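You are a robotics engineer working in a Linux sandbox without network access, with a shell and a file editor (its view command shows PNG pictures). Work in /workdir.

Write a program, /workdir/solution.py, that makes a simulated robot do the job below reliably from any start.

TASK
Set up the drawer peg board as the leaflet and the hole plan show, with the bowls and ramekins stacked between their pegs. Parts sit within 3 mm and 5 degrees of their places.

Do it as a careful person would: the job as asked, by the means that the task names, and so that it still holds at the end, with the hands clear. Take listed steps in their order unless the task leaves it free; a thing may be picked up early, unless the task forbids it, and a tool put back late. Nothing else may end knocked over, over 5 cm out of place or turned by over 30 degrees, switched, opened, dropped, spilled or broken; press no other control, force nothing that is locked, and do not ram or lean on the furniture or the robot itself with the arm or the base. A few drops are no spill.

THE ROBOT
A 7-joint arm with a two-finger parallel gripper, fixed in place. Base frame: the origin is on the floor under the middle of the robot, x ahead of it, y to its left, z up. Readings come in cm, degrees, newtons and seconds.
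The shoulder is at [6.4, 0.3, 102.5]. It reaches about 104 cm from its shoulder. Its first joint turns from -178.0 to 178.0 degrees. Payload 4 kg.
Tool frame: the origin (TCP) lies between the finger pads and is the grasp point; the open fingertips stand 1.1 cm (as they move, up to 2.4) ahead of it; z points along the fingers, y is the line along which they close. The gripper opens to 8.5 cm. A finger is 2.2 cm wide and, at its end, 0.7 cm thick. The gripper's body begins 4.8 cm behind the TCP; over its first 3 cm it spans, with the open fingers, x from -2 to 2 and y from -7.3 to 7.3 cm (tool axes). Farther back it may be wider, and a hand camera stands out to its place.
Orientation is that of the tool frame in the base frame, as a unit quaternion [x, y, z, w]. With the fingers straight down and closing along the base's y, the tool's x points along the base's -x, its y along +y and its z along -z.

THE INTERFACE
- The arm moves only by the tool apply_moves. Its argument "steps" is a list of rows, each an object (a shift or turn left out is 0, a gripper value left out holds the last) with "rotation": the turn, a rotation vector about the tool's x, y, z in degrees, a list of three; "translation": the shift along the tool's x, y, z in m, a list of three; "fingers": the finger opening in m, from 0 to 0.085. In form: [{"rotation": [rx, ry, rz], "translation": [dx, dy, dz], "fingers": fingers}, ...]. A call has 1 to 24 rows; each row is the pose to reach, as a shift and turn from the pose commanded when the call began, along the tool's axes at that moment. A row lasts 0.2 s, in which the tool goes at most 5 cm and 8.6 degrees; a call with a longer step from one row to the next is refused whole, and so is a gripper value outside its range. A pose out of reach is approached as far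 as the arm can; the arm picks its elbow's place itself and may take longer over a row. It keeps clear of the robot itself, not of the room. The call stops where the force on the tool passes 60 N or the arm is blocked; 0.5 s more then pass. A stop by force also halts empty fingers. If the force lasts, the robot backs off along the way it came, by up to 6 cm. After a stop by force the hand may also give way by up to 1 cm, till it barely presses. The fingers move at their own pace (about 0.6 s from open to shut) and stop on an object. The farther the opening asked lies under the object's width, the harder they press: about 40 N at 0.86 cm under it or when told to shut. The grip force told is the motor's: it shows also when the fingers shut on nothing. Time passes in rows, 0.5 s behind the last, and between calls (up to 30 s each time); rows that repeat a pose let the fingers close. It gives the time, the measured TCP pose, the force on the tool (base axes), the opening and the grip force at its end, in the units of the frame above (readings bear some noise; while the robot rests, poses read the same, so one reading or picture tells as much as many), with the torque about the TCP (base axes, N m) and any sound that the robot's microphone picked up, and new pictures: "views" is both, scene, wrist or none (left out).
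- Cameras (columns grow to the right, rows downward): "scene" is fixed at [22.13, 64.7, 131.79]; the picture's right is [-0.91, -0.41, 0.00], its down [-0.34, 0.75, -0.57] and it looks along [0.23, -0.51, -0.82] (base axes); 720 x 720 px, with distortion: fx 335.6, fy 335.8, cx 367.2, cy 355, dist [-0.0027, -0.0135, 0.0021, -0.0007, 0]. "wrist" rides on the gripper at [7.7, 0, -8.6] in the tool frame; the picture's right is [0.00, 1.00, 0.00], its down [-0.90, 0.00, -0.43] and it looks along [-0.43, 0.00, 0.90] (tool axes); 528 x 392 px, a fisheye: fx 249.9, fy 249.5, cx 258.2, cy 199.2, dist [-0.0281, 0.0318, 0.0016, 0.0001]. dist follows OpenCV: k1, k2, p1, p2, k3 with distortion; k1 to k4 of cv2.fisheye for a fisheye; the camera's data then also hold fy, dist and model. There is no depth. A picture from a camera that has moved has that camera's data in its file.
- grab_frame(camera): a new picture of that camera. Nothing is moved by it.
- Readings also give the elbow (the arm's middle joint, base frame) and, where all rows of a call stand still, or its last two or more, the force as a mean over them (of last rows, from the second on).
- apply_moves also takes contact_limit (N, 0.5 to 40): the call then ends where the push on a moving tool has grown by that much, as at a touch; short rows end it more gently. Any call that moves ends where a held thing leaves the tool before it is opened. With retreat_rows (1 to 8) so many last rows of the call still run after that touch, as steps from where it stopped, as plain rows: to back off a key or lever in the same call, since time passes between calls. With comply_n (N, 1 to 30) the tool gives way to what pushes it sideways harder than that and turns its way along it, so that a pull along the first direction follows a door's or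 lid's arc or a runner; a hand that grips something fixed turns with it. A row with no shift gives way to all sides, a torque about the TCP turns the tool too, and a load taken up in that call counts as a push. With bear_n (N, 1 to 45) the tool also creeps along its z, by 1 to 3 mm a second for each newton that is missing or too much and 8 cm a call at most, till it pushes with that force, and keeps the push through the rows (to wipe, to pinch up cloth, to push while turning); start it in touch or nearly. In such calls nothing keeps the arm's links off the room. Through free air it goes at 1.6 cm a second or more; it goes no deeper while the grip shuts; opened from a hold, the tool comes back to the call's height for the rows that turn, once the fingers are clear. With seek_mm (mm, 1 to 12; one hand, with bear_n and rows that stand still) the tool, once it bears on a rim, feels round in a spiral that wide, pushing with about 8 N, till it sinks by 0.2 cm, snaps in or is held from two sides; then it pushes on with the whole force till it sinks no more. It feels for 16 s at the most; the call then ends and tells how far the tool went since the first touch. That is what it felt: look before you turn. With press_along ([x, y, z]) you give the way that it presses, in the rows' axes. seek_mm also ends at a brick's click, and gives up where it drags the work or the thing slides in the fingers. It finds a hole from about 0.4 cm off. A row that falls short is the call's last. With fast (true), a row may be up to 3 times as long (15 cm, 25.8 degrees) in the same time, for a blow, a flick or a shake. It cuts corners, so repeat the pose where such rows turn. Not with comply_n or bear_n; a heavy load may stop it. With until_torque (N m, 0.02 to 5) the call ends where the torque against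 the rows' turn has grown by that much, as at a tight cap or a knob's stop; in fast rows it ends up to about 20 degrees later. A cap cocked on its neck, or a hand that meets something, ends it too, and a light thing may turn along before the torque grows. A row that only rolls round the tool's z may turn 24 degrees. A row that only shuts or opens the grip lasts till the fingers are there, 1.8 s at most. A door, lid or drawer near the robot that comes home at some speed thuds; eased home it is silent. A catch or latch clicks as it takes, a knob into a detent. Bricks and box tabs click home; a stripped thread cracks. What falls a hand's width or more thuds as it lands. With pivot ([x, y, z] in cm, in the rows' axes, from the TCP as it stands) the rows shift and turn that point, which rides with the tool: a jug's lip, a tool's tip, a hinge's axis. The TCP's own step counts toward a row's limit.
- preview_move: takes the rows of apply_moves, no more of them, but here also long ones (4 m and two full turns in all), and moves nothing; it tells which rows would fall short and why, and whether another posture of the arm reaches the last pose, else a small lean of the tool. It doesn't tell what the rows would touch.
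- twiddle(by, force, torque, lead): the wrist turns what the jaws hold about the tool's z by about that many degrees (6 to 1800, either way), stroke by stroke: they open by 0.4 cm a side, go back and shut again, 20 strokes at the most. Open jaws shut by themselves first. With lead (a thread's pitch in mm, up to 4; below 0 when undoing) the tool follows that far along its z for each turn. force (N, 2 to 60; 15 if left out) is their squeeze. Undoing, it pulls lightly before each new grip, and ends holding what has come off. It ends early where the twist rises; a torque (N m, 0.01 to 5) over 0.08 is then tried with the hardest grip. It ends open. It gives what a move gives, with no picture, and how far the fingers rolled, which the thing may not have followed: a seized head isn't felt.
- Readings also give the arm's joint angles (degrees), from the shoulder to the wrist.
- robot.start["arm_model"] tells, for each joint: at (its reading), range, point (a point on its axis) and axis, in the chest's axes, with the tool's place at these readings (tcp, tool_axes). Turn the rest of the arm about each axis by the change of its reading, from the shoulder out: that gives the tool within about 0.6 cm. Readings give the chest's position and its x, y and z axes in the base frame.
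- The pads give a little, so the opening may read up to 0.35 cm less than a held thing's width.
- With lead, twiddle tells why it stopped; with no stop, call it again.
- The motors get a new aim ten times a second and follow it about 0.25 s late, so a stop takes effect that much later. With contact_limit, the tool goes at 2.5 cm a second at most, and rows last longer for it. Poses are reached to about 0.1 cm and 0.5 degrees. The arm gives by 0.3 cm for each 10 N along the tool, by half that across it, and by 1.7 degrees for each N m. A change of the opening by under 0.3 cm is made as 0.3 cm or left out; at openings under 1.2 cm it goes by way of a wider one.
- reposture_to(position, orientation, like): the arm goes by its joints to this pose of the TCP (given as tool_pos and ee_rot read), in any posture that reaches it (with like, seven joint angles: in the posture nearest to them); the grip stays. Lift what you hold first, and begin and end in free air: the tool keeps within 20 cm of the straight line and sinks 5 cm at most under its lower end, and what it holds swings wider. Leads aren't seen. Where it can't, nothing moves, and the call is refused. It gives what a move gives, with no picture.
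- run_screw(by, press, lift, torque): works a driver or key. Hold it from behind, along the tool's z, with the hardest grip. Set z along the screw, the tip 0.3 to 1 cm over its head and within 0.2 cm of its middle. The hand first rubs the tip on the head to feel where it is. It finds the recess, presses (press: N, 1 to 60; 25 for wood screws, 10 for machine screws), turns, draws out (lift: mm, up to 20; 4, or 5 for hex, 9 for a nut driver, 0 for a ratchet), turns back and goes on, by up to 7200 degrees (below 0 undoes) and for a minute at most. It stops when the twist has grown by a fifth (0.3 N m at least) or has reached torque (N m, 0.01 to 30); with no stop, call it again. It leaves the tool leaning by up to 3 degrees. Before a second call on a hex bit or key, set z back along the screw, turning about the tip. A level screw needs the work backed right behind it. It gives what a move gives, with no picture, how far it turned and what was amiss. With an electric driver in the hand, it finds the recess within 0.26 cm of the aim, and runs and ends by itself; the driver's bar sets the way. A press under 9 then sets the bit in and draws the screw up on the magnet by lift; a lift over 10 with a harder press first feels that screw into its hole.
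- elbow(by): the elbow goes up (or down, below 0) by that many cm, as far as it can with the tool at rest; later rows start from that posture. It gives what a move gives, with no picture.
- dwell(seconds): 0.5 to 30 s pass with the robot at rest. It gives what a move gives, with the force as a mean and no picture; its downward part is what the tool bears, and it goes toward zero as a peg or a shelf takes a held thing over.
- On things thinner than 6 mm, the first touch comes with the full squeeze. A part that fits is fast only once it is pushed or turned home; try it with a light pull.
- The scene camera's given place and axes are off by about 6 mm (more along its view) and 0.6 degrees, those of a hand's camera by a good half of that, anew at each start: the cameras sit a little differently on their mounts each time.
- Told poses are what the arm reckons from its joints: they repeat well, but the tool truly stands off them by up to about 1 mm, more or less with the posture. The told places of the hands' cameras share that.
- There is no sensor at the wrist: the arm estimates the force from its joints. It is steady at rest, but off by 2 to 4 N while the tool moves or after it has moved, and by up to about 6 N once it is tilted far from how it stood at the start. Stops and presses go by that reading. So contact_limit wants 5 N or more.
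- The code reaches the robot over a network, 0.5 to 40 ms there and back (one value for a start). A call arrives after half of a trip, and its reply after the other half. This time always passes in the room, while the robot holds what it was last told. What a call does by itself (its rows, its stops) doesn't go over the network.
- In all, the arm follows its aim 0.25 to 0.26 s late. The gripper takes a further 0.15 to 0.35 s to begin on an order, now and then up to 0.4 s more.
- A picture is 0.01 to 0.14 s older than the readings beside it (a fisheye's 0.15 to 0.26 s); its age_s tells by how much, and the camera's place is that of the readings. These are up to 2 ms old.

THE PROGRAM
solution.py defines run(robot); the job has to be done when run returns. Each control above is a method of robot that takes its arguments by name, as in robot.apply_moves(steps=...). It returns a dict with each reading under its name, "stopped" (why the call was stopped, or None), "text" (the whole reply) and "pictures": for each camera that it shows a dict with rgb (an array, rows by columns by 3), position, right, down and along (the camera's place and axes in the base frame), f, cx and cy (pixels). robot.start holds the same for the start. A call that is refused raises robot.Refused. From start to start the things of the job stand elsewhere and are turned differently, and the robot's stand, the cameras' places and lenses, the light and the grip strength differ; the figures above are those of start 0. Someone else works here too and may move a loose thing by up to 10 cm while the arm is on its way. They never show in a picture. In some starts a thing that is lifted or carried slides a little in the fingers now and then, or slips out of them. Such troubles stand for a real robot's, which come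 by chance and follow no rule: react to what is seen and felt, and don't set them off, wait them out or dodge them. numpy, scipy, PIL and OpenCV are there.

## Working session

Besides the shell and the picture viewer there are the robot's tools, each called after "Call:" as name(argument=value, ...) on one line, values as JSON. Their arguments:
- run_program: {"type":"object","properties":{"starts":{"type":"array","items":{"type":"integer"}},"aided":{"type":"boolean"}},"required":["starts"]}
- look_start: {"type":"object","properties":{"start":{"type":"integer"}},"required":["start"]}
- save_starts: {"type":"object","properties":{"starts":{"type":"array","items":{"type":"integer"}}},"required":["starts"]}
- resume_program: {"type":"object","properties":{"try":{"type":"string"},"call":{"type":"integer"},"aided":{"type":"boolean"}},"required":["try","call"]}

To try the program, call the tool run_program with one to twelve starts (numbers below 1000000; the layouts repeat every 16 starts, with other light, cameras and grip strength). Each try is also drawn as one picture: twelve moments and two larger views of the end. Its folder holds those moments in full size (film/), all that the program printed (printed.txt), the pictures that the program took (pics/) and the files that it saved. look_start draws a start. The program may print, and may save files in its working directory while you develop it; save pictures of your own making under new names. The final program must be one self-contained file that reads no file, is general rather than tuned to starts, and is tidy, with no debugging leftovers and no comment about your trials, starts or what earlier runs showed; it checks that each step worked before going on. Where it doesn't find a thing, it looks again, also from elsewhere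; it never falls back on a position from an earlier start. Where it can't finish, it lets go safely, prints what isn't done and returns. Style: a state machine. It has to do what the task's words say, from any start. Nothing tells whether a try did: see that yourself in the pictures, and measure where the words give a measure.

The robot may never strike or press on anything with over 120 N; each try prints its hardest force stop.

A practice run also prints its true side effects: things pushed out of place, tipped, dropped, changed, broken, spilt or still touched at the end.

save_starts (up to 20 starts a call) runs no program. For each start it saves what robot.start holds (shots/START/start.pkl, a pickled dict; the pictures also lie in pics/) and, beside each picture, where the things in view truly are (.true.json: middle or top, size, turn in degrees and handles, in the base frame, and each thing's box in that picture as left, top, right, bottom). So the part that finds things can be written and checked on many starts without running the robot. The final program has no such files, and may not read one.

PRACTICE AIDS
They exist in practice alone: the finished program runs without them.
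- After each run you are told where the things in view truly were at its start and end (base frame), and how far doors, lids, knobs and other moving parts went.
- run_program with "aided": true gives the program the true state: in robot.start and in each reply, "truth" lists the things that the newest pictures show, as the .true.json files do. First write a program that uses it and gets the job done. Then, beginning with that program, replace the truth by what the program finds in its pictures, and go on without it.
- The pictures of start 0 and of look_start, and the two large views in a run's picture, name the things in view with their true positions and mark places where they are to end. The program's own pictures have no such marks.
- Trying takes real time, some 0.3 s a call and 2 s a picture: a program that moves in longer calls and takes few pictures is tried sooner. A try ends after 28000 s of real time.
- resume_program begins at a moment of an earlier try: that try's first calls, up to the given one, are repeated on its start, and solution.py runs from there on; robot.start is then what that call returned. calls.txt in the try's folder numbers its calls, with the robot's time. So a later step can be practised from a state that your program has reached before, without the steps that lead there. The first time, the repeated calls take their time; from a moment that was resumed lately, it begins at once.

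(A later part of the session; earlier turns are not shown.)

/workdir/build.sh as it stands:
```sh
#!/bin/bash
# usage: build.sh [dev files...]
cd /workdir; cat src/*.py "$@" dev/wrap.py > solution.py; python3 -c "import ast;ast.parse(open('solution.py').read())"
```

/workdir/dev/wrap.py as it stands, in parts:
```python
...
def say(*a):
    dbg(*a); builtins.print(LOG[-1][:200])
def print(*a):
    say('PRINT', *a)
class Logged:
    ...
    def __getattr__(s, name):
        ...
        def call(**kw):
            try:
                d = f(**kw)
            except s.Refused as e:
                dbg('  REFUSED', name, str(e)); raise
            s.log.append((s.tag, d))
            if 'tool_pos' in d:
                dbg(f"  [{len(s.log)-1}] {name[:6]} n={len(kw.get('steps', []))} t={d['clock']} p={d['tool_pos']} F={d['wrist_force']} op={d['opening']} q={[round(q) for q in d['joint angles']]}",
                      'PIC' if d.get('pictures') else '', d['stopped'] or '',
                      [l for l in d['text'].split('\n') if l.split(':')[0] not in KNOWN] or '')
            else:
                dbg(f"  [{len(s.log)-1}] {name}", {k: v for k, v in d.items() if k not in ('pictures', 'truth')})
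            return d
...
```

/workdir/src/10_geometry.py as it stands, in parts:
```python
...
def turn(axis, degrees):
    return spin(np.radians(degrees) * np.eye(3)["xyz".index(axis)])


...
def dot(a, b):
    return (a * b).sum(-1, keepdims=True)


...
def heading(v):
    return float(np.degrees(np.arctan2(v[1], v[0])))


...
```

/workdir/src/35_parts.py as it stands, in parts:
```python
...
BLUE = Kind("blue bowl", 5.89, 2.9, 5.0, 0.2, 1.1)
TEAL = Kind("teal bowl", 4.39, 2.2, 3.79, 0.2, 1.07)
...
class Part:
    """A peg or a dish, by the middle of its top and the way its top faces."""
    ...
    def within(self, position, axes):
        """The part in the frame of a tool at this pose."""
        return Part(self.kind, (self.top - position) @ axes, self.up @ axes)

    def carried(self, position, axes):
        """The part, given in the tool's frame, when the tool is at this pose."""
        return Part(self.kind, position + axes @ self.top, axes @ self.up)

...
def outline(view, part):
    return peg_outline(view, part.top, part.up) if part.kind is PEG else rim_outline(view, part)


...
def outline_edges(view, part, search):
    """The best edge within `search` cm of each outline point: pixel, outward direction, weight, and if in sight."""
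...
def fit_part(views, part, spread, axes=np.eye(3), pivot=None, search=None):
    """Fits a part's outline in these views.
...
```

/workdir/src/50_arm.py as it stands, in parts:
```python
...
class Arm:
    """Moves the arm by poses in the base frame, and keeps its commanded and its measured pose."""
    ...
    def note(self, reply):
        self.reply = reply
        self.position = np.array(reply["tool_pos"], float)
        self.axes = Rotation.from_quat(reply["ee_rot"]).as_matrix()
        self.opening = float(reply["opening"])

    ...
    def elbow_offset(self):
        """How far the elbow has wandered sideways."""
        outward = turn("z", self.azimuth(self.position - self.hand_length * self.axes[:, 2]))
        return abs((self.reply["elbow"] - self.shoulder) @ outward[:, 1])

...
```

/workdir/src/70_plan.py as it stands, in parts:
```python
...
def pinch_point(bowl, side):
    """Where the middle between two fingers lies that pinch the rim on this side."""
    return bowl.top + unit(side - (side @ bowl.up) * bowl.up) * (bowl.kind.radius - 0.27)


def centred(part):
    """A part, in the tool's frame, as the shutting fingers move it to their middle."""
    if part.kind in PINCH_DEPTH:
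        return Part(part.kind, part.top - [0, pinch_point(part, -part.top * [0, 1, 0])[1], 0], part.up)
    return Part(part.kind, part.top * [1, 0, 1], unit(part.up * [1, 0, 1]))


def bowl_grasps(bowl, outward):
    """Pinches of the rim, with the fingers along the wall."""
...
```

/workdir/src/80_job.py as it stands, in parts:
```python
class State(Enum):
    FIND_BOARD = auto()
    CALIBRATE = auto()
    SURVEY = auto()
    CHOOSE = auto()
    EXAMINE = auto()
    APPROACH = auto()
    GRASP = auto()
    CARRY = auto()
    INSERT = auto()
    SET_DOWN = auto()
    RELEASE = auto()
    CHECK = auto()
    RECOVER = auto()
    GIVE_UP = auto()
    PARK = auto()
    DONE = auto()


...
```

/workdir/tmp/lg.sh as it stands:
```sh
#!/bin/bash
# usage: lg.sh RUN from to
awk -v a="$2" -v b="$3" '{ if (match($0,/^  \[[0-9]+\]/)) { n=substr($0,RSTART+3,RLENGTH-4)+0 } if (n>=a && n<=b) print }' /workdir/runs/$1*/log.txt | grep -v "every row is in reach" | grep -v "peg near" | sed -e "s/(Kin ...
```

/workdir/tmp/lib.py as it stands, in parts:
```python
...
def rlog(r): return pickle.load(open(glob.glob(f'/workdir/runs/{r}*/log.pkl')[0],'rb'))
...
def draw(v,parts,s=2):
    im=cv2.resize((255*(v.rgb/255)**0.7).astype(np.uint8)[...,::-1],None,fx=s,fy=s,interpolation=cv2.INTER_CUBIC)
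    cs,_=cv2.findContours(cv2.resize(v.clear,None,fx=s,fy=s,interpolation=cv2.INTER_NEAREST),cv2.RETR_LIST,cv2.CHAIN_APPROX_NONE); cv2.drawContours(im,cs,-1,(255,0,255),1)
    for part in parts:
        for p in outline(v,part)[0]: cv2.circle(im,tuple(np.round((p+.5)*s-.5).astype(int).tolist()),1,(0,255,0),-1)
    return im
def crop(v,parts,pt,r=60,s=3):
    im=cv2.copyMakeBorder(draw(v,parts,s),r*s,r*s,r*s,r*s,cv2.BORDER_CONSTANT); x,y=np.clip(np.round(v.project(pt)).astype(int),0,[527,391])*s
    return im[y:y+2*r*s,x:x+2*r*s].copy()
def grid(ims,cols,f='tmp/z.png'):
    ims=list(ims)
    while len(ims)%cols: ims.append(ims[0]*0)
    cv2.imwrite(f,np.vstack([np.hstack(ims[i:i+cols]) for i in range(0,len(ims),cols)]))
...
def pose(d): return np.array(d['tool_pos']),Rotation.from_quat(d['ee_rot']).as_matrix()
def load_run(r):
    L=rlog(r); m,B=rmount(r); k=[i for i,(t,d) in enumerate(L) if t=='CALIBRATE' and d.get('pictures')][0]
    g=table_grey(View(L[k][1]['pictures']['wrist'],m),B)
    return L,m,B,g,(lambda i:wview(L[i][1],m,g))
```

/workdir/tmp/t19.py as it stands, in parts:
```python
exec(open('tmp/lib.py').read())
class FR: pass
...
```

```bash
cd /workdir; cat > tmp/t22.py <<'E'
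exec(open('tmp/lib.py').read())
import sys
rows=[]
W=1400;H=150
img=np.full((H*8,W,3),255,np.uint8)
for k,s in enumerate(range(2,10)):
    L=rlog(f'012_start{s}')
    pts=[];mx=0;lo=999
    for i,(t,d) in enumerate(L):
        if 'joint angles' in d:
            q=d['joint angles']; e=np.array(d['elbow']); p,R=pose(d)
            sh=np.array([6.4,0.3,102.5]); w=p-31*R[:,2]
            off=(e-sh)@turn('z',heading(w-sh))[:,1]
            pts.append((i,off,e[2],t)); 
    for a,b in zip(pts,pts[1:]):
        cv2.line(img,(a[0]*2,int(H*k+H/2-a[1]*1.7)),(b[0]*2,int(H*k+H/2-b[1]*1.7)),(0,0,255) if b[3] in('CARRY',) else (255,0,0) if b[3]=='APPROACH' else (0,150,0) if b[3]=='SURVEY' else (0,0,0),1)
    cv2.line(img,(0,H*k+H//2),(W,H*k+H//2),(200,200,200),1);cv2.line(img,(0,H*k),(W,H*k),(0,0,0),1)
    cv2.putText(img,str(s),(5,H*k+15),0,0.5,(0,0,0))
    print(s,'max off',max(abs(p[1]) for p in pts),'min elbow z',min(p[2] for p in pts))
cv2.imwrite('tmp/z.png',img)
E
python3 tmp/t22.py; tmp/lg.sh 012_start5 160 192 200
```

```text
2 max off 14.108408248361616 min elbow z 118.59
3 max off 22.01552143939462 min elbow z 106.52
4 max off 15.980051283302995 min elbow z 107.39
5 max off 31.257150989227664 min elbow z 85.4
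6 max off 29.985548677737864 min elbow z 105.48
7 max off 16.852826363649854 min elbow z 114.8
8 max off 27.744311758486287 min elbow z 101.89
9 max off 10.310718249513302 min elbow z 116.0
  [160] n=7 t=318.4 p=[-0.81, 52.87, 95.62] F=[-1.0, 0.1, 0.0] op=8.52 q=[63, 41, -60, 86, 41, 65, -29] PIC  
  [162] n=9 t=321.0 p=[4.62, 59.64, 94.19] F=[0.3, 0.6, 0.2] op=8.52 q=[60, 37, -50, 99, 58, 37, -49] PIC  
  [163] n=7 t=323.0 p=[9.66, 59.6, 94.21] F=[0.2, 1.9, -1.6] op=8.52 q=[53, 38, -52, 98, 56, 35, -42] PIC  
  [165] n=12 t=326.1 p=[27.7, 38.78, 94.02] F=[0.7, 1.1, -1.4] op=8.52 q=[37, 12, -28, 131, 70, 9, -73] PIC  
  [166] n=7 t=328.1 p=[31.93, 36.12, 94.02] F=[-0.5, 0.9, -1.0] op=8.52 q=[18, 14, -39, 131, 60, 7, -54] PIC  
  [168] n=12 t=331.3 p=[46.61, 15.7, 94.19] F=[0.3, 0.6, -0.9] op=8.52 q=[-14, 13, -42, 127, 45, 18, -47] PIC  
  [169] n=7 t=333.3 p=[48.24, 10.98, 94.19] F=[0.0, 0.1, -1.7] op=8.52 q=[-29, 15, -49, 127, 38, 16, -32] PIC  
  [171] n=8 t=335.7 p=[39.98, 9.74, 95.67] F=[0.8, 1.3, -1.2] op=8.52 q=[-37, 14, -63, 118, 20, 47, -24] PIC  
  [172] n=7 t=337.6 p=[41.11, 4.9, 95.66] F=[-0.4, 0.5, -1.5] op=8.52 q=[-47, 14, -63, 118, 18, 46, -14] PIC  
  [174] n=11 t=340.7 p=[24.2, 17.6, 96.84] F=[-0.3, 0.6, -1.8] op=8.52 q=[-52, 1, -95, 122, 2, 58, 2] PIC  
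   bar [  6.1  -10.61   0.95] 89 [0.74 0.89 0.71 0.8 ] [1. 1. 1. 1.] False
   bar [-10.72  20.71  -0.59] 99 [0.67 0.39 0.68 0.56] [0.58 0.54 0.41 0.41] True
   bar [-20.98  21.14   0.73] 80 [0.52 0.45 0.47 0.5 ] [0.49 0.4  0.35 0.48] True
   bar [-24.76  21.14   0.99] 74 [0.55 0.52 0.55 0.59] [0.64 0.61 0.62 0.6 ] True
   bar [-19.93  22.66   0.88] 89 [0.48 0.48 0.58 0.68] [0.32 0.39 0.63 0.6 ] True
   bar [-10.04  22.87   1.21] 82 [0.48 0.55 0.52] [0.77 0.68 0.55] True
   bar [-36.29  22.65   0.3 ] 101 [0.76 0.62] [0.44 0.54] True
   bar [-10.54  25.2    1.36] 100 [0.42 0.44] [0.45 0.45] False
   bar [-18.79  27.77   0.2 ] 94 [0.53 0.64 0.33] [0.45 0.47 0.29] False
   bar [-36.21  23.33  -0.38] 100 [0.68 0.5  0.35] [0.41 0.53 0.  ] True
   bar [-24.16  23.42   0.3 ] 102 [0.64 0.48 0.42 0.58] [0.66 0.62 0.58 0.66] True
   bar [-10.53  20.01   0.21] 84 [0.67 0.67 0.53 0.61] [0.58 0.57 0.5  0.44] True
   bar [-25.92  22.09  -0.86] 101 [0.59 0.53 0.36 0.38] [0.48 0.33 0.47 0.24] True
   bar [-10.22  21.68   0.23] 80 [0.36 0.35 0.32 0.39] [0.73 0.81 0.52 0.6 ] True
   bar [-13.76  22.99   1.03] 82 [0.53 0.45 0.62] [0.76 0.88 0.43] True
   bar [-7.66 22.67  1.39] 84 [0.71 0.62] [0.83 0.83] True
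   bar [-16.33  27.19   1.15] 71 [0.35 0.56 0.36] [0.47 0.61 0.22] False
   bar [-14.42  27.68   0.64] 101 [0.44 0.61 0.48] [0.43 0.59 0.3 ] False
   bar [-7.81 24.61  1.02] 105 [0.5 0.5] [0.84 0.89] False
   bar [-14.63  27.36   0.87] 101 [0.67 0.48 0.48] [0.5  0.59 0.3 ] False
   bar [-10.71  20.72  -0.59] 99 [0.67 0.38 0.56 0.71] [0.58 0.54 0.41 0.41] True
   bar [-11.66  22.65   1.4 ] 84 [0.5  0.58 0.61] [0.33 0.38 0.76] True
survey: seated 3 stacked [0, 0, 0] loose PPPPPPPPBBTTTRRRp
     peg [ -9.69 -16.67   7.91] 0 [0.97 1.   1.   0.97]
     peg [ 15.47 -15.21   8.  ] 0 [0.91 1.   0.86 0.58 0.94]
     peg [ 19.66 -14.97   7.97] 0 [0.91 1.   0.91 0.89 0.79]
     peg [-26.45 -17.63   7.94] 0 [0.95 0.98 0.8  0.89 0.97]
     peg [  7.12 -15.69   7.94] 0 [0.95 0.68 0.64 0.62 0.46]
     peg [ 11.31 -15.45   7.97] 0 [0.94 0.68 0.89 0.64 0.59]
     peg [-22.28 -17.38   7.84] 0 [0.8  0.91 0.89]
     peg [  2.93 -15.93   7.91] 0 [0.85 0.86 0.68 0.55 0.8 ]
     blue bowl [-28.47  -7.08   3.5 ] 0 [1.   1.   0.98 1.  ]
     blue bowl [-29.2   7.    3.5] 0 [1. 1. 1. 1.]
     teal bowl [26.32 -5.98  2.29] 0 [1. 1. 1. 1.]
     teal bowl [26.11 15.96  2.29] 0 [0.97 1.   0.94]
     teal bowl [40.3   7.84  2.29] 0 [0.97 0.95]
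     ramekin [-41.65  -2.82   1.72] 0 [0.94 0.86 0.91 0.94]
     ramekin [-34.53 -20.33   1.72] 0 [0.97 0.91 0.96 0.81]
     ramekin [ 40.91 -10.94   1.72] 0 [0.84 0.92 0.88 0.91]
     peg [ 2.88 -8.23  1.01] 89 [0.74 0.89 0.71 0.8 ]
## CHOOSE ('peg', 'C4')
## EXAMINE ('peg', 'C4')
  [176] n=10 t=369.1 p=[30.79, 29.25, 86.79] F=[-0.9, 0.5, -1.8] op=8.52 q=[21, 21, -38, 132, 58, 20, -66] PIC  
  [178] n=8 t=371.3 p=[37.63, 21.97, 86.78] F=[-0.3, 1.1, -1.6] op=8.52 q=[-4, 23, -46, 131, 52, 18, -41] PIC  
   ends [np.float64(2.683009760902527), np.float64(2.0039995232089)] [array([0.83, 1.  , 0.75]), array([0.86, 0.88, 0.7 ])] [[nan, 0.8487851619720459], [0.035574834793806076, 0.2229701429605484]]
   examined [  6.06 -10.6    1.02] 91 -36 0.86 ['truth-mine [-0.03 -0.01 -0.08] tilt 90']
## CHOOSE ('peg', 'C4')
## APPROACH ('peg', 'C4')
  [180] n=13 t=375.9 p=[35.57, 29.9, 87.21] F=[0.1, -0.3, -0.5] op=3.44 q=[6, 45, -64, 105, 46, 61, 8] PIC  
   found [ 0.03 -0.01  0.09] (array([0.84, 0.85, 0.83]), array([35.51, 31.08, 76.6 ]), ['truth-mine [-0.03 -0.   -0.05] tilt 90'])
  [181] n=12 t=379.1 p=[35.62, 29.88, 81.82] F=[0.0, 1.3, -1.6] op=3.44 q=[9, 49, -58, 108, 52, 54, 4]   
  [182] n=5 t=380.6 p=[35.64, 29.88, 81.84] F=[0.1, 1.3, -1.7] op=3.44 q=[9, 49, -58, 108, 52, 54, 4] PIC  
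   found [ 0.    0.   -0.01] (array([0.8 , 0.86, 0.91, 0.8 ]), array([35.51, 31.09, 76.58]), ['truth-mine [-0.01 -0.   -0.05] tilt 90'])
## GRASP ('peg', 'C4')
  [183] n=9 t=383.2 p=[35.64, 29.9, 78.25] F=[-0.8, 1.3, -0.2] op=3.44 q=[11, 52, -55, 110, 56, 50, 0]   
  [184] n=2 t=384.7 p=[35.64, 29.89, 78.25] F=[-1.0, 1.2, 0.1] op=1.99 q=[11, 52, -55, 110, 56, 50, 0]   
  [185] n=4 t=386.1 p=[35.62, 29.85, 79.78] F=[-0.2, 1.1, -2.0] op=1.99 q=[10, 51, -56, 109, 54, 52, 2]   
  [186] n=5 t=387.6 p=[35.6, 29.88, 89.97] F=[-0.8, 0.1, -2.1] op=1.99 q=[4, 43, -67, 103, 43, 65, 10]   
## CARRY ('peg', 'C4')
  [188] n=18 t=391.8 p=[38.26, 40.37, 94.15] F=[1.8, 2.7, -2.9] op=1.99 q=[-13, 109, -102, 80, 24, 68, 81] PIC  
   load [ 0.01  0.02 -0.01] [-0.    0.63 -0.13] [[1.  0.2 1. ]] top [37.18 41.63 95.34] lean 0.7 ['truth-mine [-0.05  0.02 -0.04] tilt 1']
## INSERT ('peg', 'C4')
  [189] n=7 t=393.9 p=[38.27, 40.43, 86.64] F=[1.8, 3.4, -0.4] op=1.99 q=[-14, 113, -96, 76, 25, 70, 89] PIC  
   load [ 0.   -0.03 -0.  ] [-0.    0.03 -0.23] [[1.  0.2 1. ]] top [37.16 41.68 87.81] lean 0.24 ['truth-mine [-0.07  0.   -0.01] tilt 1']
  [190] n=6 t=395.7 p=[38.3, 40.42, 84.4] F=[1.7, 4.2, -0.3] op=1.99 q=[-14, 113, -92, 75, 23, 70, 94]   
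  [191] n=5 t=397.2 p=[38.16, 40.36, 83.78] F=[3.3, 3.4, -0.4] op=1.99 q=[-14, 114, -92, 75, 23, 70, 94]   
  [192] n=3 t=398.4 p=[38.29, 40.42, 83.68] F=[2.9, 3.4, -1.3] op=1.99 q=[-14, 114, -92, 74, 23, 70, 94]   
```

View /workdir/tmp/z.png

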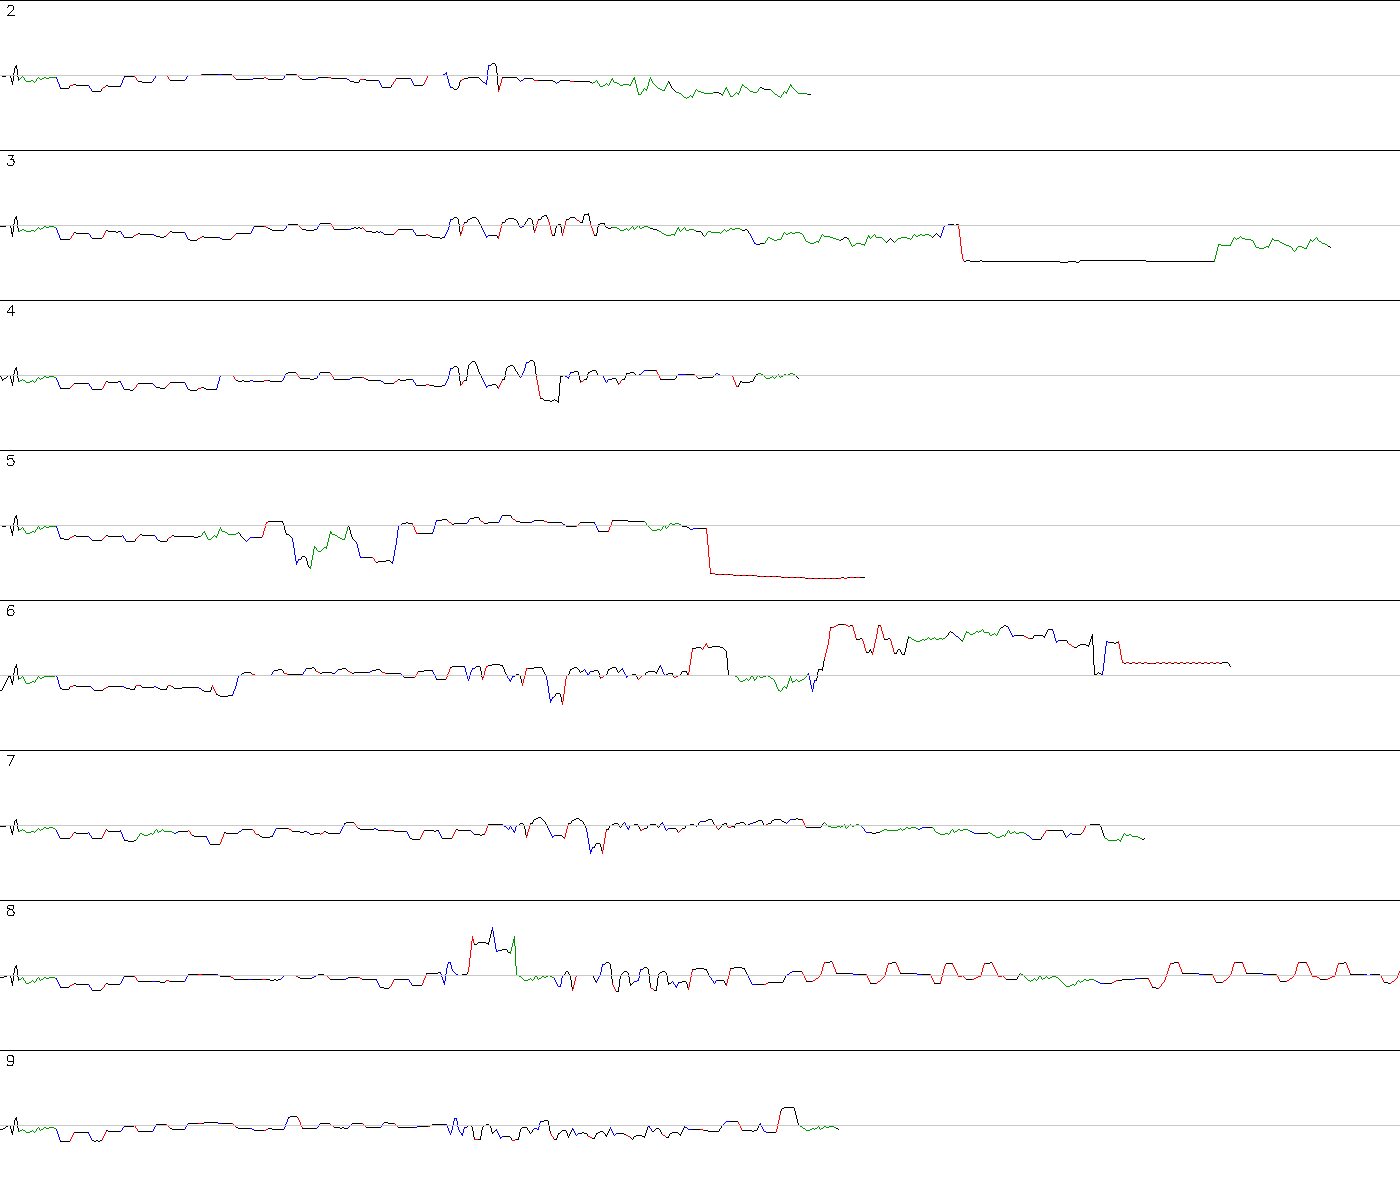

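```bash
cd /workdir; sed -n 185,192p runs/012_start5/calls.txt | cut -c1-200; cat dev/e6.py | head -30; grep -n "elbow" runs/00[3-9]*/log.txt | head -8 | cut -c1-330
cat > dev/e7.py <<'E'

def run(robot):
    arm = Arm(robot)
    arm.fingers = 0.0
    def st(tag):
        say(tag, arm.position, np.array(arm.reply['elbow']), round(arm.elbow_offset(), 1), [round(q) for q in arm.reply['joint angles']], arm.reply['clock'], arm.reply['text'].split('\n')[0][:80])
    st('start')
    for by in (10, 10, 5, 5, 3, 2, 1, 30):
        try:
            arm.note(robot.elbow(by=by)); st(f'by {by}')
        except robot.Refused as e:
            say('refused', e)
E
./build.sh dev/e7.py
```

```text
185 386.1 s apply_moves
186 387.6 s apply_moves
187 387.7 s preview_move
188 391.8 s apply_moves
189 393.9 s apply_moves
190 395.7 s apply_moves
191 397.2 s apply_moves
192 398.4 s apply_moves


def run(robot):
    arm = Arm(robot)
    scene = View(robot.start['pictures']['scene'])
    board, _ = find_board(scene, np.array([40, 25, 75.]), 75)
    W = lambda *x: board.point(x)
    az = board.yaw + 90
    arm.shift(6 * UP)
    arm.repose(W(0, -12, 34), hand_axes(az))
    views = []
    robot.tag = 'cal'
    for p, R in ((W(0,-3,22),hand_axes(az,20)),(W(4,-3,12),hand_axes(az+90)),(W(0,-3,12),hand_axes(az,0,25)),(W(-4,-3,12),hand_axes(az-90)),(W(0,-3,14),hand_axes(az,0,-25))):
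        arm.go((p, R), settle=4, views='wrist'); views.append(View(arm.reply['pictures']['wrist']))
    mount, board = calibrate(views, board)
    dbg('MOUNT', mount.tolist(), board.centre.tolist(), [board.yaw])
    grey = table_grey(views[0], board)
    def look(tag, *path):
        robot.tag = tag
        arm.go(*path, settle=4, views='wrist'); robot.tag = ''
        return paint(mask_hand(View(arm.reply['pictures']['wrist'], mount), arm.position, arm.axes, arm.opening), grey)
    def pv(p, R):
        robot.preview_move(steps=[{"translation": ((p - arm.aim) @ arm.aim_axes / 100).tolist(), "rotation": Rotation.from_matrix(arm.aim_axes.T @ R).as_rotvec(degrees=True).tolist()}])
    arm.go((W(0, -6, 24), hand_axes(az)))
    arm.note(robot.elbow(by=15)); 
    pv(W(0, 0, 20), hand_axes(az)); pv(W(0, 50, 20), hand_axes(az)); pv(W(0, -6, 20), hand_axes(az + 179)); pv(W(0,-6,12), hand_axes(az + 150, -45))
    for a in (80, 95, 110, 125):
        for r in (30, 45, 60):
            pv(arm.shoulder + turn('z', a) @ [r, 0, -8], hand_axes(a))
    for u, v, pitch in ((-33, -6, 30), (0, -4, 35), (31, -6, 30)):grep: runs/00[3-9]*/log.txt: No such file or directory
```

Call:
resume_program(try="012_start5", call=188)

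```text
start 5: the program ran to its end; ended at 402 s after 8 calls; force stops 0; side effects: pb peg6 is still touched; picture: runs/013_start5/film.png
truly, at the start (base frame, cm): drawer peg board middle [39.6, 38.5, 74.7], turned -48.0 degrees; drawer peg middle [9.0, 46.8, 78.9], turned -45.0 degrees; drawer peg middle [12.0, 43.8, 78.9], turned -45.0 degrees; drawer peg middle [14.9, 40.8, 78.9], turned -45.0 degrees; drawer peg middle [17.9, 37.9, 78.9], turned -45.0 degrees; drawer peg middle [20.9, 34.9, 78.9], turned -45.0 degrees; drawer peg middle [23.8, 31.9, 78.9], turned -45.0 degrees; drawer peg middle [26.8, 28.9, 78.9], turned -45.0 degrees; drawer peg middle [29.7, 25.9, 78.9], turned -45.0 degrees; drawer peg middle [32.7, 23.0, 78.9], turned -45.0 degrees; drawer peg middle [35.7, 20.0, 78.9], turned -45.0 degrees; drawer peg middle [38.6, 17.0, 78.9], turned -45.0 degrees; drawer peg middle [41.6, 14.0, 78.9], turned -45.0 degrees; blue dessert bowl middle [15.6, 55.3, 76.6], turned -46.0 degrees; blue dessert bowl middle [25.7, 65.2, 76.6], turned -50.0 degrees; teal dip bowl middle [52.7, 15.0, 76.0], turned -46.0 degrees
truly, at the end (base frame, cm): drawer peg board middle [39.6, 38.5, 74.7], turned -48.0 degrees; drawer peg middle [9.0, 46.8, 78.9], turned -45.0 degrees; drawer peg middle [12.0, 43.8, 78.9], turned -45.0 degrees; drawer peg middle [29.2, 50.7, 79.0], turned -82.0 degrees; drawer peg middle [23.2, 45.4, 79.0], turned -77.0 degrees; drawer peg middle [20.9, 34.9, 78.9], turned -45.0 degrees; drawer peg middle [31.1, 36.4, 79.0], turned -110.0 degrees; drawer peg middle [37.1, 41.8, 90.8], turned 144.0 degrees; drawer peg middle [29.7, 25.9, 78.9], turned -45.0 degrees; drawer peg middle [32.7, 23.0, 78.9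], turned -45.0 degrees; drawer peg middle [35.7, 20.0, 78.9], turned -45.0 degrees; drawer peg middle [38.6, 17.0, 78.9], turned -45.0 degrees; drawer peg middle [41.6, 14.0, 78.9], turned -45.0 degrees; blue dessert bowl middle [15.6, 55.3, 76.6], turned -46.0 degrees; blue dessert bowl middle [25.7, 65.2, 76.6], turned -50.0 degrees; teal dip bowl middle [69.1, 29.8, 76.0], turned -47.0 degrees
start [38.24 40.37 94.17] [ 44.61 -10.5   89.4 ] 21.8 [-13, 109, -102, 80, 24, 68, 81] 391.8 clock: 391.8
by 10 [38.23 40.4  94.2 ] [ 46.41 -11.39  99.  ] 23.2 [-14, 96, -81, 80, 0, 65, 100] 393.6 clock: 393.6
by 10 [38.23 40.39 94.2 ] [ 46.81  -8.18 108.5 ] 20.3 [-10, 82, -60, 80, -25, 70, 120] 395.3 clock: 395.3
by 5 [38.23 40.39 94.2 ] [ 46.3   -4.29 113.7 ] 16.4 [-5, 75, -45, 81, -39, 76, 130] 396.6 clock: 396.6
by 5 [38.22 40.4  94.19] [ 44.91   2.29 118.3 ] 9.8 [4, 68, -25, 81, -55, 87, 141] 398.1 clock: 398.1
by 3 [38.22 40.42 94.19] [ 43.59   6.99 120.  ] 4.9 [11, 66, -12, 82, -63, 95, 146] 399.3 clock: 399.3
by 2 [38.22 40.41 94.17] [ 43.62   7.01 119.91] 4.9 [11, 66, -12, 82, -63, 95, 146] 400.2 clock: 400.2
by 1 [38.23 40.41 94.18] [ 43.6    7.   119.99] 4.9 [11, 66, -12, 82, -63, 95, 146] 401.0 clock: 401.0
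by 30 [38.23 40.41 94.18] [ 43.6    7.   119.99] 4.9 [11, 66, -12, 82, -63, 95, 146] 401.8 clock: 401.8
```

```bash
cd /workdir; grep -h "   load" runs/01[12]_start*/log.txt | grep -v "\[\[[0-9. ]* [0-9. ]* [0-9. ]*\]\] top" | head -0; for s in 011_start0 011_start1 012_start4 012_start7 012_start8 012_start9; do echo == $s; tmp/lg.sh $s 200 470 260 | awk '/^## /{st=$0} /^  \[/{n=$1} /   load/{ if (st ~ /bowl/) print n, st, $0}' | sed -e "s/## CARRY//" -e 's/top \[[^]]*\]//' | cut -c1-170; done
```

```text
== 011_start0
[241] ## GRASP (blue bowl, 0)    load [-0.05 -0.06  0.22] [1.62 0.29 0.18] [[0.98]]  lean 1.6 ['truth-mine [ 0.04 -0.09  0.03] tilt 1']
[243]  (blue bowl, 0)    load [-0.05 -0.01  0.03] [ 0.02 -0.07 -0.04] [[0.98]]  lean 0.06 ['truth-mine [-0.07 -0.13  0.05] tilt 0']
[257] ## GRASP (blue bowl, 1)    load [-0.05 -0.11  0.12] [2.11 0.26 0.16] [[0.97]]  lean 2.42 ['truth-mine [ 0.08 -0.02 -0.03] tilt 2']
[259]  (blue bowl, 1)    load [-0.07  0.18  0.3 ] [ 0.18 -0.51 -0.33] [[0.98]]  lean 0.89 ['truth-mine [-0.19 -0.23  0.09] tilt 0']
[273] ## GRASP (teal bowl, 0)    load [-0.06 -0.13  0.1 ] [1.39 1.74 1.06] [[0.81]]  lean 2.35 ['truth-mine [ 0.   -0.12  0.03] tilt 1']
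[275]  (teal bowl, 0)    load [-0.07  0.08  0.14] [-0.03 -0.59 -0.38] [[0.75]]  lean 1.01 ['truth-mine [-0.07 -0.04  0.11] tilt 2']
[289] ## GRASP (teal bowl, 1)    load [-0.09 -0.07  0.23] [1.1  0.32 0.19] [[0.89]]  lean 1.31 []
[291]  (teal bowl, 1)    load [ 0.04  0.03 -0.14] [0.79 0.35 0.22] [[0.93]]  lean 1.25 []
[305] ## GRASP (teal bowl, 2)    load [-0.11 -0.11  0.08] [1.54 0.94 0.56] [[0.88]]  lean 1.78 []
[309]  (teal bowl, 2)    load [0.08 0.08 0.07] [ 1.4  -0.68 -0.47] [[0.73]]  lean 1.84 []
== 011_start1
[252] ## GRASP (blue bowl, 0)    load [-0.03 -0.09  0.05] [2.13 0.1  0.07] [[0.93]]  lean 2.23 ['truth-mine [-0.15  0.   -0.06] tilt 2']
[255]  (blue bowl, 0)    load [-0.08  0.26  0.66] [-1.32  0.26  0.17] [[0.97]]  lean 1.16 ['truth-mine [-0.37  0.59  0.3 ] tilt 0']
[284] ## GRASP (blue bowl, 0)    load [-0.15 -0.06  0.21] [ 2.56 -0.07 -0.04] [[0.85]]  lean 2.65 ['truth-mine [-0.23  0.08  0.  ] tilt 2']
[286]  (blue bowl, 0)    load [0.03 0.   0.1 ] [-0.24  0.96  0.64] [[0.95]]  lean 1.19 ['truth-mine [-0.15  0.2   0.05] tilt 0']
[301] ## GRASP (blue bowl, 1)    load [-0.23 -0.08  0.43] [1.29 0.47 0.28] [[0.92]]  lean 1.37 ['truth-mine [-0.33 -0.17  0.15] tilt 2']
[304]  (blue bowl, 1)    load [ 0.04 -0.05  0.06] [-0.61  0.8   0.51] [[0.96]]  lean 1.15 ['truth-mine [-0.21  0.3   0.2 ] tilt 1']
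[318] ## GRASP (teal bowl, 0)    load [-0.14 -0.05  0.27] [1.2  1.27 0.77] [[0.84]]  lean 1.59 ['truth-mine [-0.2   0.16  0.08] tilt 1']
[320]  (teal bowl, 0)    load [ 0.03 -0.05 -0.11] [0.9  0.06 0.01] [[0.88]]  lean 1.05 ['truth-mine [-0.13  0.04 -0.  ] tilt 1']
[334] ## GRASP (teal bowl, 1)    load [-0.08 -0.02  0.15] [1.18 0.74 0.45] [[0.83]]  lean 1.56 []
[336]  (teal bowl, 1)    load [ 0.03 -0.06 -0.14] [0.45 0.08 0.05] [[0.81]]  lean 0.59 []
[350] ## GRASP (teal bowl, 2)    load [-0.06 -0.04  0.16] [1.94 0.1  0.06] [[0.87]]  lean 1.95 []
[352]  (teal bowl, 2)    load [-0.    0.05  0.24] [ 0.03 -0.09 -0.06] [[0.79]]  lean 0.15 []
== 012_start4
[232]  ('blue bowl', 0)    load [ 0.01  0.   -0.11] [0.   0.08 0.05] [[0.88]]  lean 0.37 ['truth-mine [ 0.09 -0.07 -0.03] tilt 0']
[251]  ('blue bowl', 1)    load [-0.   -0.   -0.15] [-0.   -0.01 -0.01] [[0.9]]  lean 0.15 ['truth-mine [ 0.   -0.03 -0.06] tilt 0']
[270]  ('teal bowl', 0)    load [ 0.01  0.   -0.02] [0.   0.13 0.08] [[0.92]]  lean 0.16 ['truth-mine [-0.09 -0.   -0.02] tilt 0']
[292]  ('teal bowl', 1)    load [-0.05  0.   -0.16] [ 0.01 -0.79 -0.51] [[0.74]]  lean 1.01 []
[311]  ('teal bowl', 2)    load [ 0.   -0.   -0.27] [-0.    0.03  0.02] [[0.81]]  lean 0.09 []
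== 012_start7
[265]  ('blue bowl', 0)    load [ 0.06  0.   -0.3 ] [0.01 0.75 0.48] [[0.9]]  lean 0.84 ['truth-mine [ 0.14 -0.1  -0.08] tilt 0']
[284]  ('blue bowl', 1)    load [ 0.04 -0.   -0.3 ] [0.   0.56 0.36] [[0.92]]  lean 0.61 ['truth-mine [ 0.12 -0.11 -0.14] tilt 0']
[303]  ('teal bowl', 0)    load [ 0.01 -0.   -0.09] [0.   0.16 0.1 ] [[0.78]]  lean 0.04 ['truth-mine [-0.09 -0.19 -0.05] tilt 0']
[322]  ('teal bowl', 1)    load [ 0.01  0.   -0.19] [0.   0.19 0.12] [[0.73]]  lean 0.39 []
[341]  ('teal bowl', 2)    load [ 0.01 -0.   -0.25] [0.   0.19 0.12] [[0.73]]  lean 0.18 []
[359]  ('teal bowl', 2)    load [ 0.13  0.   -0.9 ] [0.03 2.11 1.37] [[0.68]]  lean 2.35 []
[366]  ('teal bowl', 2)    load [-0.02  0.    0.54] [-0.02 -0.6  -0.39] [[0.76]]  lean 0.59 []
[384]  ('teal bowl', 2)    load [ 0.04 -0.   -0.12] [0.   0.63 0.4 ] [[0.65]]  lean 0.89 []
== 012_start8
[237]  ('blue bowl', 0)    load [ 0.03 -0.    0.1 ] [0.   0.41 0.26] [[1.]]  lean 0.61 ['truth-mine [-0.01  0.05 -0.1 ] tilt 0']
[289]  ('blue bowl', 1)    load [-0.   -0.    0.02] [ 0.   -0.01 -0.01] [[1.]]  lean 0.22 ['truth-mine [-0.01 -0.09 -0.04] tilt 0']
[308]  ('teal bowl', 0)    load [ 0.05  0.   -0.08] [0.   0.82 0.54] [[0.67]]  lean 1.37 ['truth-mine [ 0.11  0.01 -0.01] tilt 1']
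[327]  ('teal bowl', 0)    load [ 0.04  0.   -0.14] [0.   0.64 0.42] [[0.62]]  lean 0.93 ['truth-mine [ 0.2   0.08 -0.03] tilt 1']
[346]  ('teal bowl', 1)    load [0.   0.   0.02] [-0.    0.08  0.05] [[0.89]]  lean 0.73 []
[365]  ('teal bowl', 2)    load [-0.   -0.   -0.09] [ 0.   -0.04 -0.03] [[0.67]]  lean 0.87 []
== 012_start9
[239]  ('blue bowl', 0)    load [ 0.03  0.   -0.22] [0.   0.45 0.29] [[0.87]]  lean 0.52 ['truth-mine [ 0.12  0.09 -0.12] tilt 1']
[258]  ('blue bowl', 1)    load [ 0.04  0.   -0.26] [0.   0.51 0.33] [[0.9]]  lean 0.59 ['truth-mine [ 0.15  0.08 -0.18] tilt 1']
[277]  ('teal bowl', 0)    load [ 0.03  0.   -0.16] [0.   0.48 0.31] [[0.67]]  lean 0.78 ['truth-mine [ 0.1   0.05 -0.09] tilt 0']
[296]  ('teal bowl', 1)    load [ 0.    0.   -0.17] [0.   0.02 0.01] [[0.83]]  lean 0.35 []
[315]  ('teal bowl', 2)    load [-0.1  -0.    1.24] [ 0.03 -1.63 -1.06] [[0.72]]  lean 1.92 []
[333]  ('teal bowl', 2)    load [ 0.03 -0.   -0.29] [0.   0.51 0.33] [[0.81]]  lean 0.88 []
```

```bash
cd /workdir; cat > tmp/t23.py <<'E'
exec(open('tmp/lib.py').read())
ims=[]
for r,idx in (('012_start9',(296,315,333)),('012_start7',(341,359,366))):
    L,m,B,g,V=load_run(r)
    for i in idx:
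        v=V(i); p,R=pose(L[i][1])
        gs=[s for s in bowl_grasps(Part(TEAL,[0,0,0]),0)]
        best=None
        for s in gs[16:18]:
            h=centred(Part(TEAL,[0,0,0]).within(s.position,s.axes)).carried(p,R)
            if best is None or h.lean<best.lean: best=h
        ims.append(draw(v,[best],1)[0:392,60:480])
        print(r,i,L[i][1]['opening'])
grid([cv2.resize(i,None,fx=1.2,fy=1.2) for i in ims],3)
E
python3 tmp/t23.py
```

```text
012_start9 296 0.48
012_start9 315 0.48
012_start9 333 0.44
012_start7 341 0.48
012_start7 359 0.79
012_start7 366 0.43
```

View /workdir/tmp/z.png

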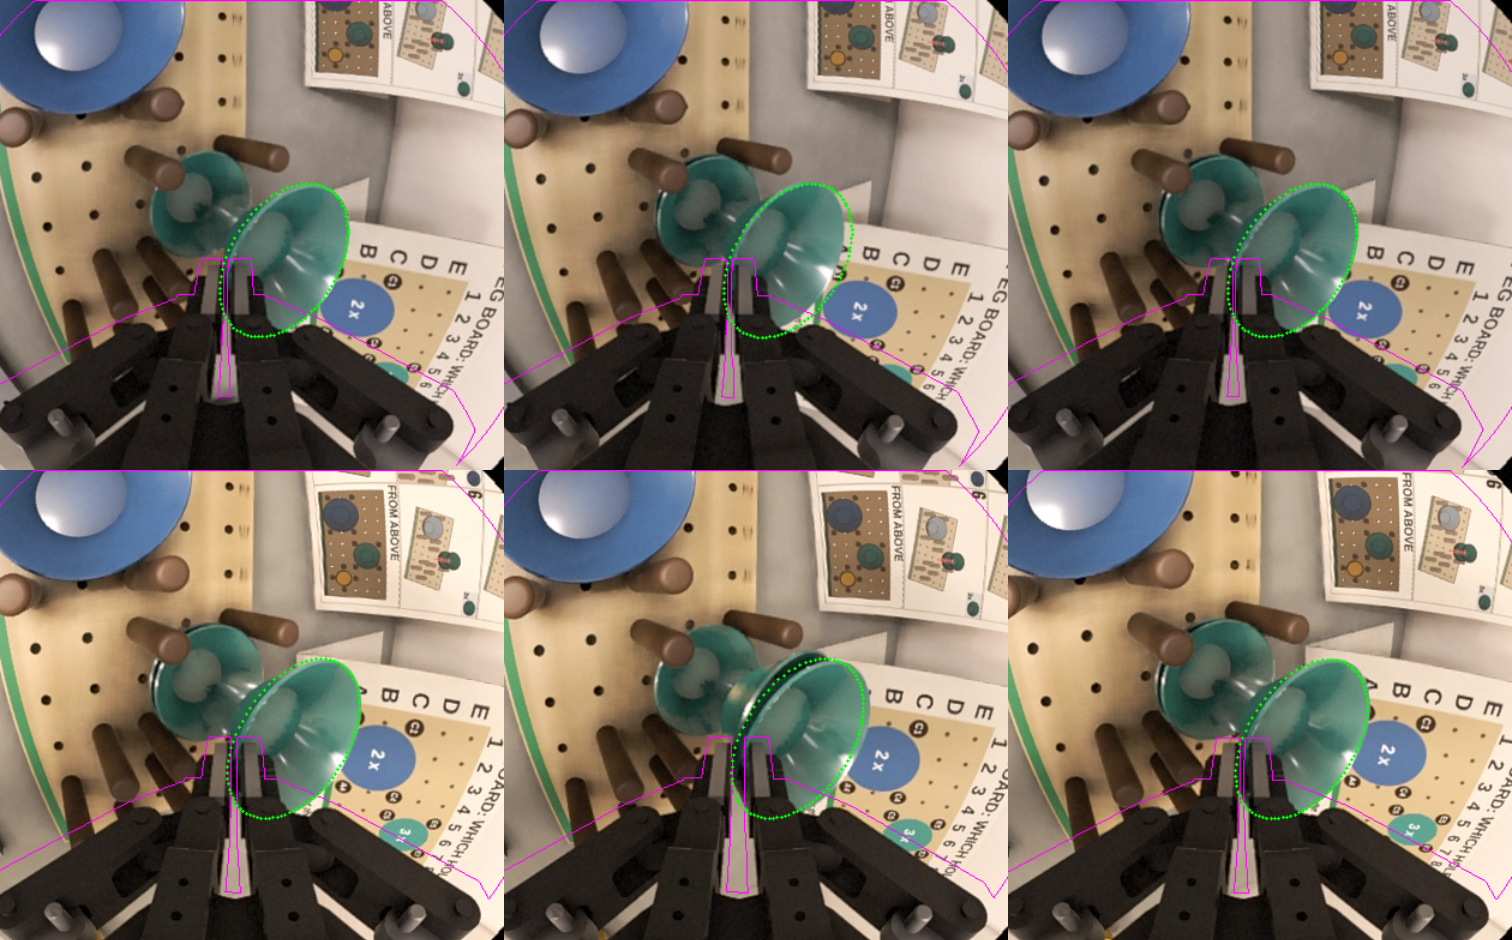

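```bash
cd /workdir; cat > tmp/t23.py <<'E'
exec(open('tmp/lib.py').read())
ims=[]
for r,idx,kind in (('012_start9',(277,296,315,333),TEAL),('012_start7',(303,322,341,366,384),TEAL),('012_start4',(270,292,311),TEAL),('012_start9',(239,258),BLUE),('011_start1',(255,),BLUE)):
    L,m,B,g,V=load_run(r)
    for i in idx:
        v=V(i); p,R=pose(L[i][1])
        gs=[s for s in bowl_grasps(Part(kind,[0,0,0]),0)]
        best=None
        for s in gs[16:18]:
            h=centred(Part(kind,[0,0,0]).within(s.position,s.axes)).carried(p,R)
            if best is None or h.lean<best.lean: best=h
        lip=pinch_point(best,p-best.top)
        out=[]
        for spread in ((0,0,0.5,0,5,0),(0,0,0.5,5,5,0),(0,0,0,8,5,0),(0.5,0,0.5,8,5,0)):
            f=fit_part([v],best,spread,R,lip,1.0)
            e=outline_edges(v,f,0.25); gp=dot(outline(v,f)[0]-e[0],e[1])[:,0]; ok=(e[2]>0.25)&e[3]
            out.append(f"{(pinch_point(f,p-f.top)-lip)@R} {np.degrees(np.cross(best.up,f.up))@R} {f.share:.2f} {np.median(np.abs(gp[ok])):.2f}")
            if i==315: ims.append(crop(v,[f],f.top,80,4))
        print(r,i,L[i][1]['opening'],' | '.join(out[1:3]))
grid(ims,2)
E
python3 tmp/t23.py; tmp/lg.sh 012_start9 306 326 200
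```

```text
012_start9 277 0.48 [-0.02  0.    0.27] [-1.52 -0.59 -0.38] 0.74 0.21 | [-0.01  0.   -0.  ] [-0.63 -0.19 -0.12] 0.78 0.19
012_start9 296 0.48 [0.   0.   0.02] [-0.62  0.02  0.01] 0.83 0.22 | [ 0.  0. -0.] [-0.53  0.1   0.06] 0.81 0.25
012_start9 315 0.48 [-0.02  0.    0.51] [ 2.69 -0.43 -0.27] 0.82 0.21 | [ 0.02  0.   -0.  ] [4.35 0.72 0.46] 0.78 0.26
012_start9 333 0.44 [-0.   0.   0.2] [-1.61 -0.15 -0.1 ] 0.77 0.24 | [ 0.01  0.   -0.  ] [-0.88  0.22  0.14] 0.78 0.25
012_start7 303 0.43 [-0.02  0.    0.15] [-1.28 -0.65 -0.42] 0.79 0.24 | [-0.01  0.   -0.  ] [-0.73 -0.3  -0.19] 0.78 0.21
012_start7 322 0.48 [-0.    0.   -0.09] [-0.76 -0.02 -0.01] 0.74 0.24 | [-0.  0. -0.] [-1.09 -0.16 -0.11] 0.78 0.22
012_start7 341 0.48 [-0.    0.    0.15] [-1.6  -0.05 -0.03] 0.77 0.24 | [ 0.01  0.   -0.  ] [-0.97  0.4   0.26] 0.76 0.15
012_start7 366 0.43 [0.02 0.   0.2 ] [-2.09  0.62  0.4 ] 0.78 0.28 | [ 0.03  0.   -0.  ] [-1.32  1.03  0.67] 0.76 0.23
012_start7 384 0.48 [ 0.02  0.   -0.1 ] [-0.22  0.67  0.43] 0.65 0.28 | [ 0.01  0.   -0.  ] [-0.65  0.46  0.29] 0.65 0.28
012_start4 270 0.49 [-0.01  0.    0.29] [-1.21 -0.26 -0.17] 0.87 0.27 | [ 0.01  0.   -0.  ] [-0.19  0.4   0.26] 0.92 0.29
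012_start4 292 0.49 [-0.    0.   -0.33] [ 0.75 -0.07 -0.04] 0.79 0.13 | [-0.03  0.   -0.  ] [-0.46 -0.86 -0.56] 0.79 0.22
012_start4 311 0.49 [-0.01  0.   -0.11] [-0.64 -0.41 -0.27] 0.81 0.18 | [-0.02  0.   -0.  ] [-1.05 -0.66 -0.43] 0.78 0.16
012_start9 239 0.44 [ 0.01  0.   -0.24] [-0.17  0.53  0.34] 0.87 0.16 | [ 0.01  0.   -0.  ] [-0.93  0.26  0.17] 0.85 0.19
012_start9 258 0.39 [ 0.01  0.   -0.21] [-0.34  0.5   0.32] 0.90 0.13 | [ 0.01  0.   -0.  ] [-0.97  0.21  0.14] 0.92 0.16
011_start1 255 0.43 [-0.01  0.    0.64] [-2.3  -0.14 -0.09] 0.85 0.20 | [ 0.01  0.   -0.  ] [-0.33  0.33  0.21] 0.72 0.28
  [307] n=19 t=567.0 p=[78.12, 19.97, 87.92] F=[-2.8, -0.4, 0.2] op=2.6 q=[6, 50, -19, 73, 29, 27, 70] PIC  
   found [0.05 0.02 0.  ] (array([0.96]), array([84.44, 21.89, 77.77]), [])
  [308] n=14 t=570.4 p=[77.91, 20.0, 81.79] F=[-0.4, 2.4, 2.8] op=2.6 q=[8, 54, -15, 76, 31, 20, 67]   
  [309] n=5 t=572.0 p=[77.92, 19.99, 81.82] F=[-0.2, 2.6, 2.8] op=2.6 q=[8, 54, -15, 76, 31, 20, 67] PIC  
   found [-0.05 -0.02  0.  ] (array([0.96]), array([84.39, 21.87, 77.77]), [])
## GRASP ('teal bowl', 2)
  [310] n=8 t=574.1 p=[79.67, 20.56, 78.97] F=[-1.7, -0.8, 1.6] op=2.6 q=[8, 59, -14, 72, 31, 19, 67]   
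  [311] n=2 t=575.4 p=[79.66, 20.56, 78.97] F=[-1.5, -0.8, 1.6] op=0.48 q=[8, 59, -14, 72, 31, 19, 67]   
  [312] n=4 t=576.8 p=[79.58, 20.54, 80.4] F=[-2.1, 0.5, 0.0] op=0.48 q=[8, 58, -15, 72, 31, 21, 68]   
  [313] n=5 t=578.3 p=[79.61, 20.53, 90.79] F=[-2.4, 0.7, -0.9] op=0.48 q=[5, 50, -21, 67, 28, 34, 72]   
## CARRY ('teal bowl', 2)
  [315] n=18 t=582.5 p=[53.33, 43.05, 90.84] F=[-2.2, -0.4, -2.8] op=0.48 q=[24, 37, -25, 96, 34, 19, 67] PIC  
   board 8 12 [ 0.01  0.06 -0.03] -0.08 0.07
   load [-0.1  -0.    1.24] [ 0.03 -1.63 -1.06] [[0.72]] top [57.21 47.06 88.61] lean 1.92 []
   slid teal bowl [-0.1  -0.    1.24] [ 0.03 -1.63 -1.06] 0.72 315
## SET_DOWN ('teal bowl', 2)
  [316] n=2 t=583.5 p=[52.85, 42.56, 91.93] F=[-2.5, -0.1, -3.2] op=0.44 q=[20, 36, -29, 97, 32, 20, 70]   
  [317] n=14 t=586.9 p=[52.88, 42.55, 85.64] F=[-0.6, 1.2, -1.4] op=0.44 q=[26, 40, -20, 100, 36, 10, 65]   
  [318] n=6 t=588.6 p=[52.94, 42.63, 84.57] F=[-3.5, -0.3, 0.6] op=0.44 q=[27, 42, -18, 101, 36, 8, 64]   
  [319] n=10 t=591.1 p=[52.94, 42.55, 83.57] F=[-2.7, 0.2, 0.6] op=0.44 q=[28, 42, -17, 101, 37, 6, 64]   
   set down at [ 0.07  0.02 -0.1 ]
## RELEASE ('teal bowl', 2)
  [320] n=2 t=592.4 p=[52.95, 42.55, 83.59] F=[-2.7, 0.3, 1.7] op=1.4 q=[28, 42, -17, 101, 37, 6, 64]   
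  [321] n=5 t=593.9 p=[51.89, 41.32, 86.15] F=[-1.6, 1.4, -1.8] op=1.4 q=[25, 39, -20, 103, 36, 8, 65]   
  [322] n=2 t=594.8 p=[51.91, 41.26, 87.75] F=[-1.8, 0.5, -1.6] op=1.4 q=[23, 37, -23, 103, 36, 11, 66]   
## CHECK ('teal bowl', 2)
  [324] n=18 t=599.0 p=[52.99, 43.23, 88.9] F=[-3.6, 2.4, 0.5] op=1.4 q=[43, 42, 2, 76, -2, 46, 2] PIC  
   board 13 18 [-0.    0.02 -0.01] -0.02 0.08
   placed 2 [ 0.09 -0.28  0.08] 0.0 [1.] ['truth-mine [ 0.13  0.31 -2.22] tilt 0']
## CHOOSE ('teal bowl', 2)
## APPROACH ('teal bowl', 2)
  [326] n=18 t=603.5 p=[51.75, 41.98, 87.97] F=[-3.4, 2.9, 0.3] op=2.6 q=[34, 36, -12, 102, 35, 12, 58] PIC  
   found [0.02 0.01 0.  ] (array([0.95]), array([56.59, 46.39, 81.44]), ['truth-mine [ 0.11  0.31 -2.14] tilt 0'])
## GRASP ('teal bowl', 2)
```

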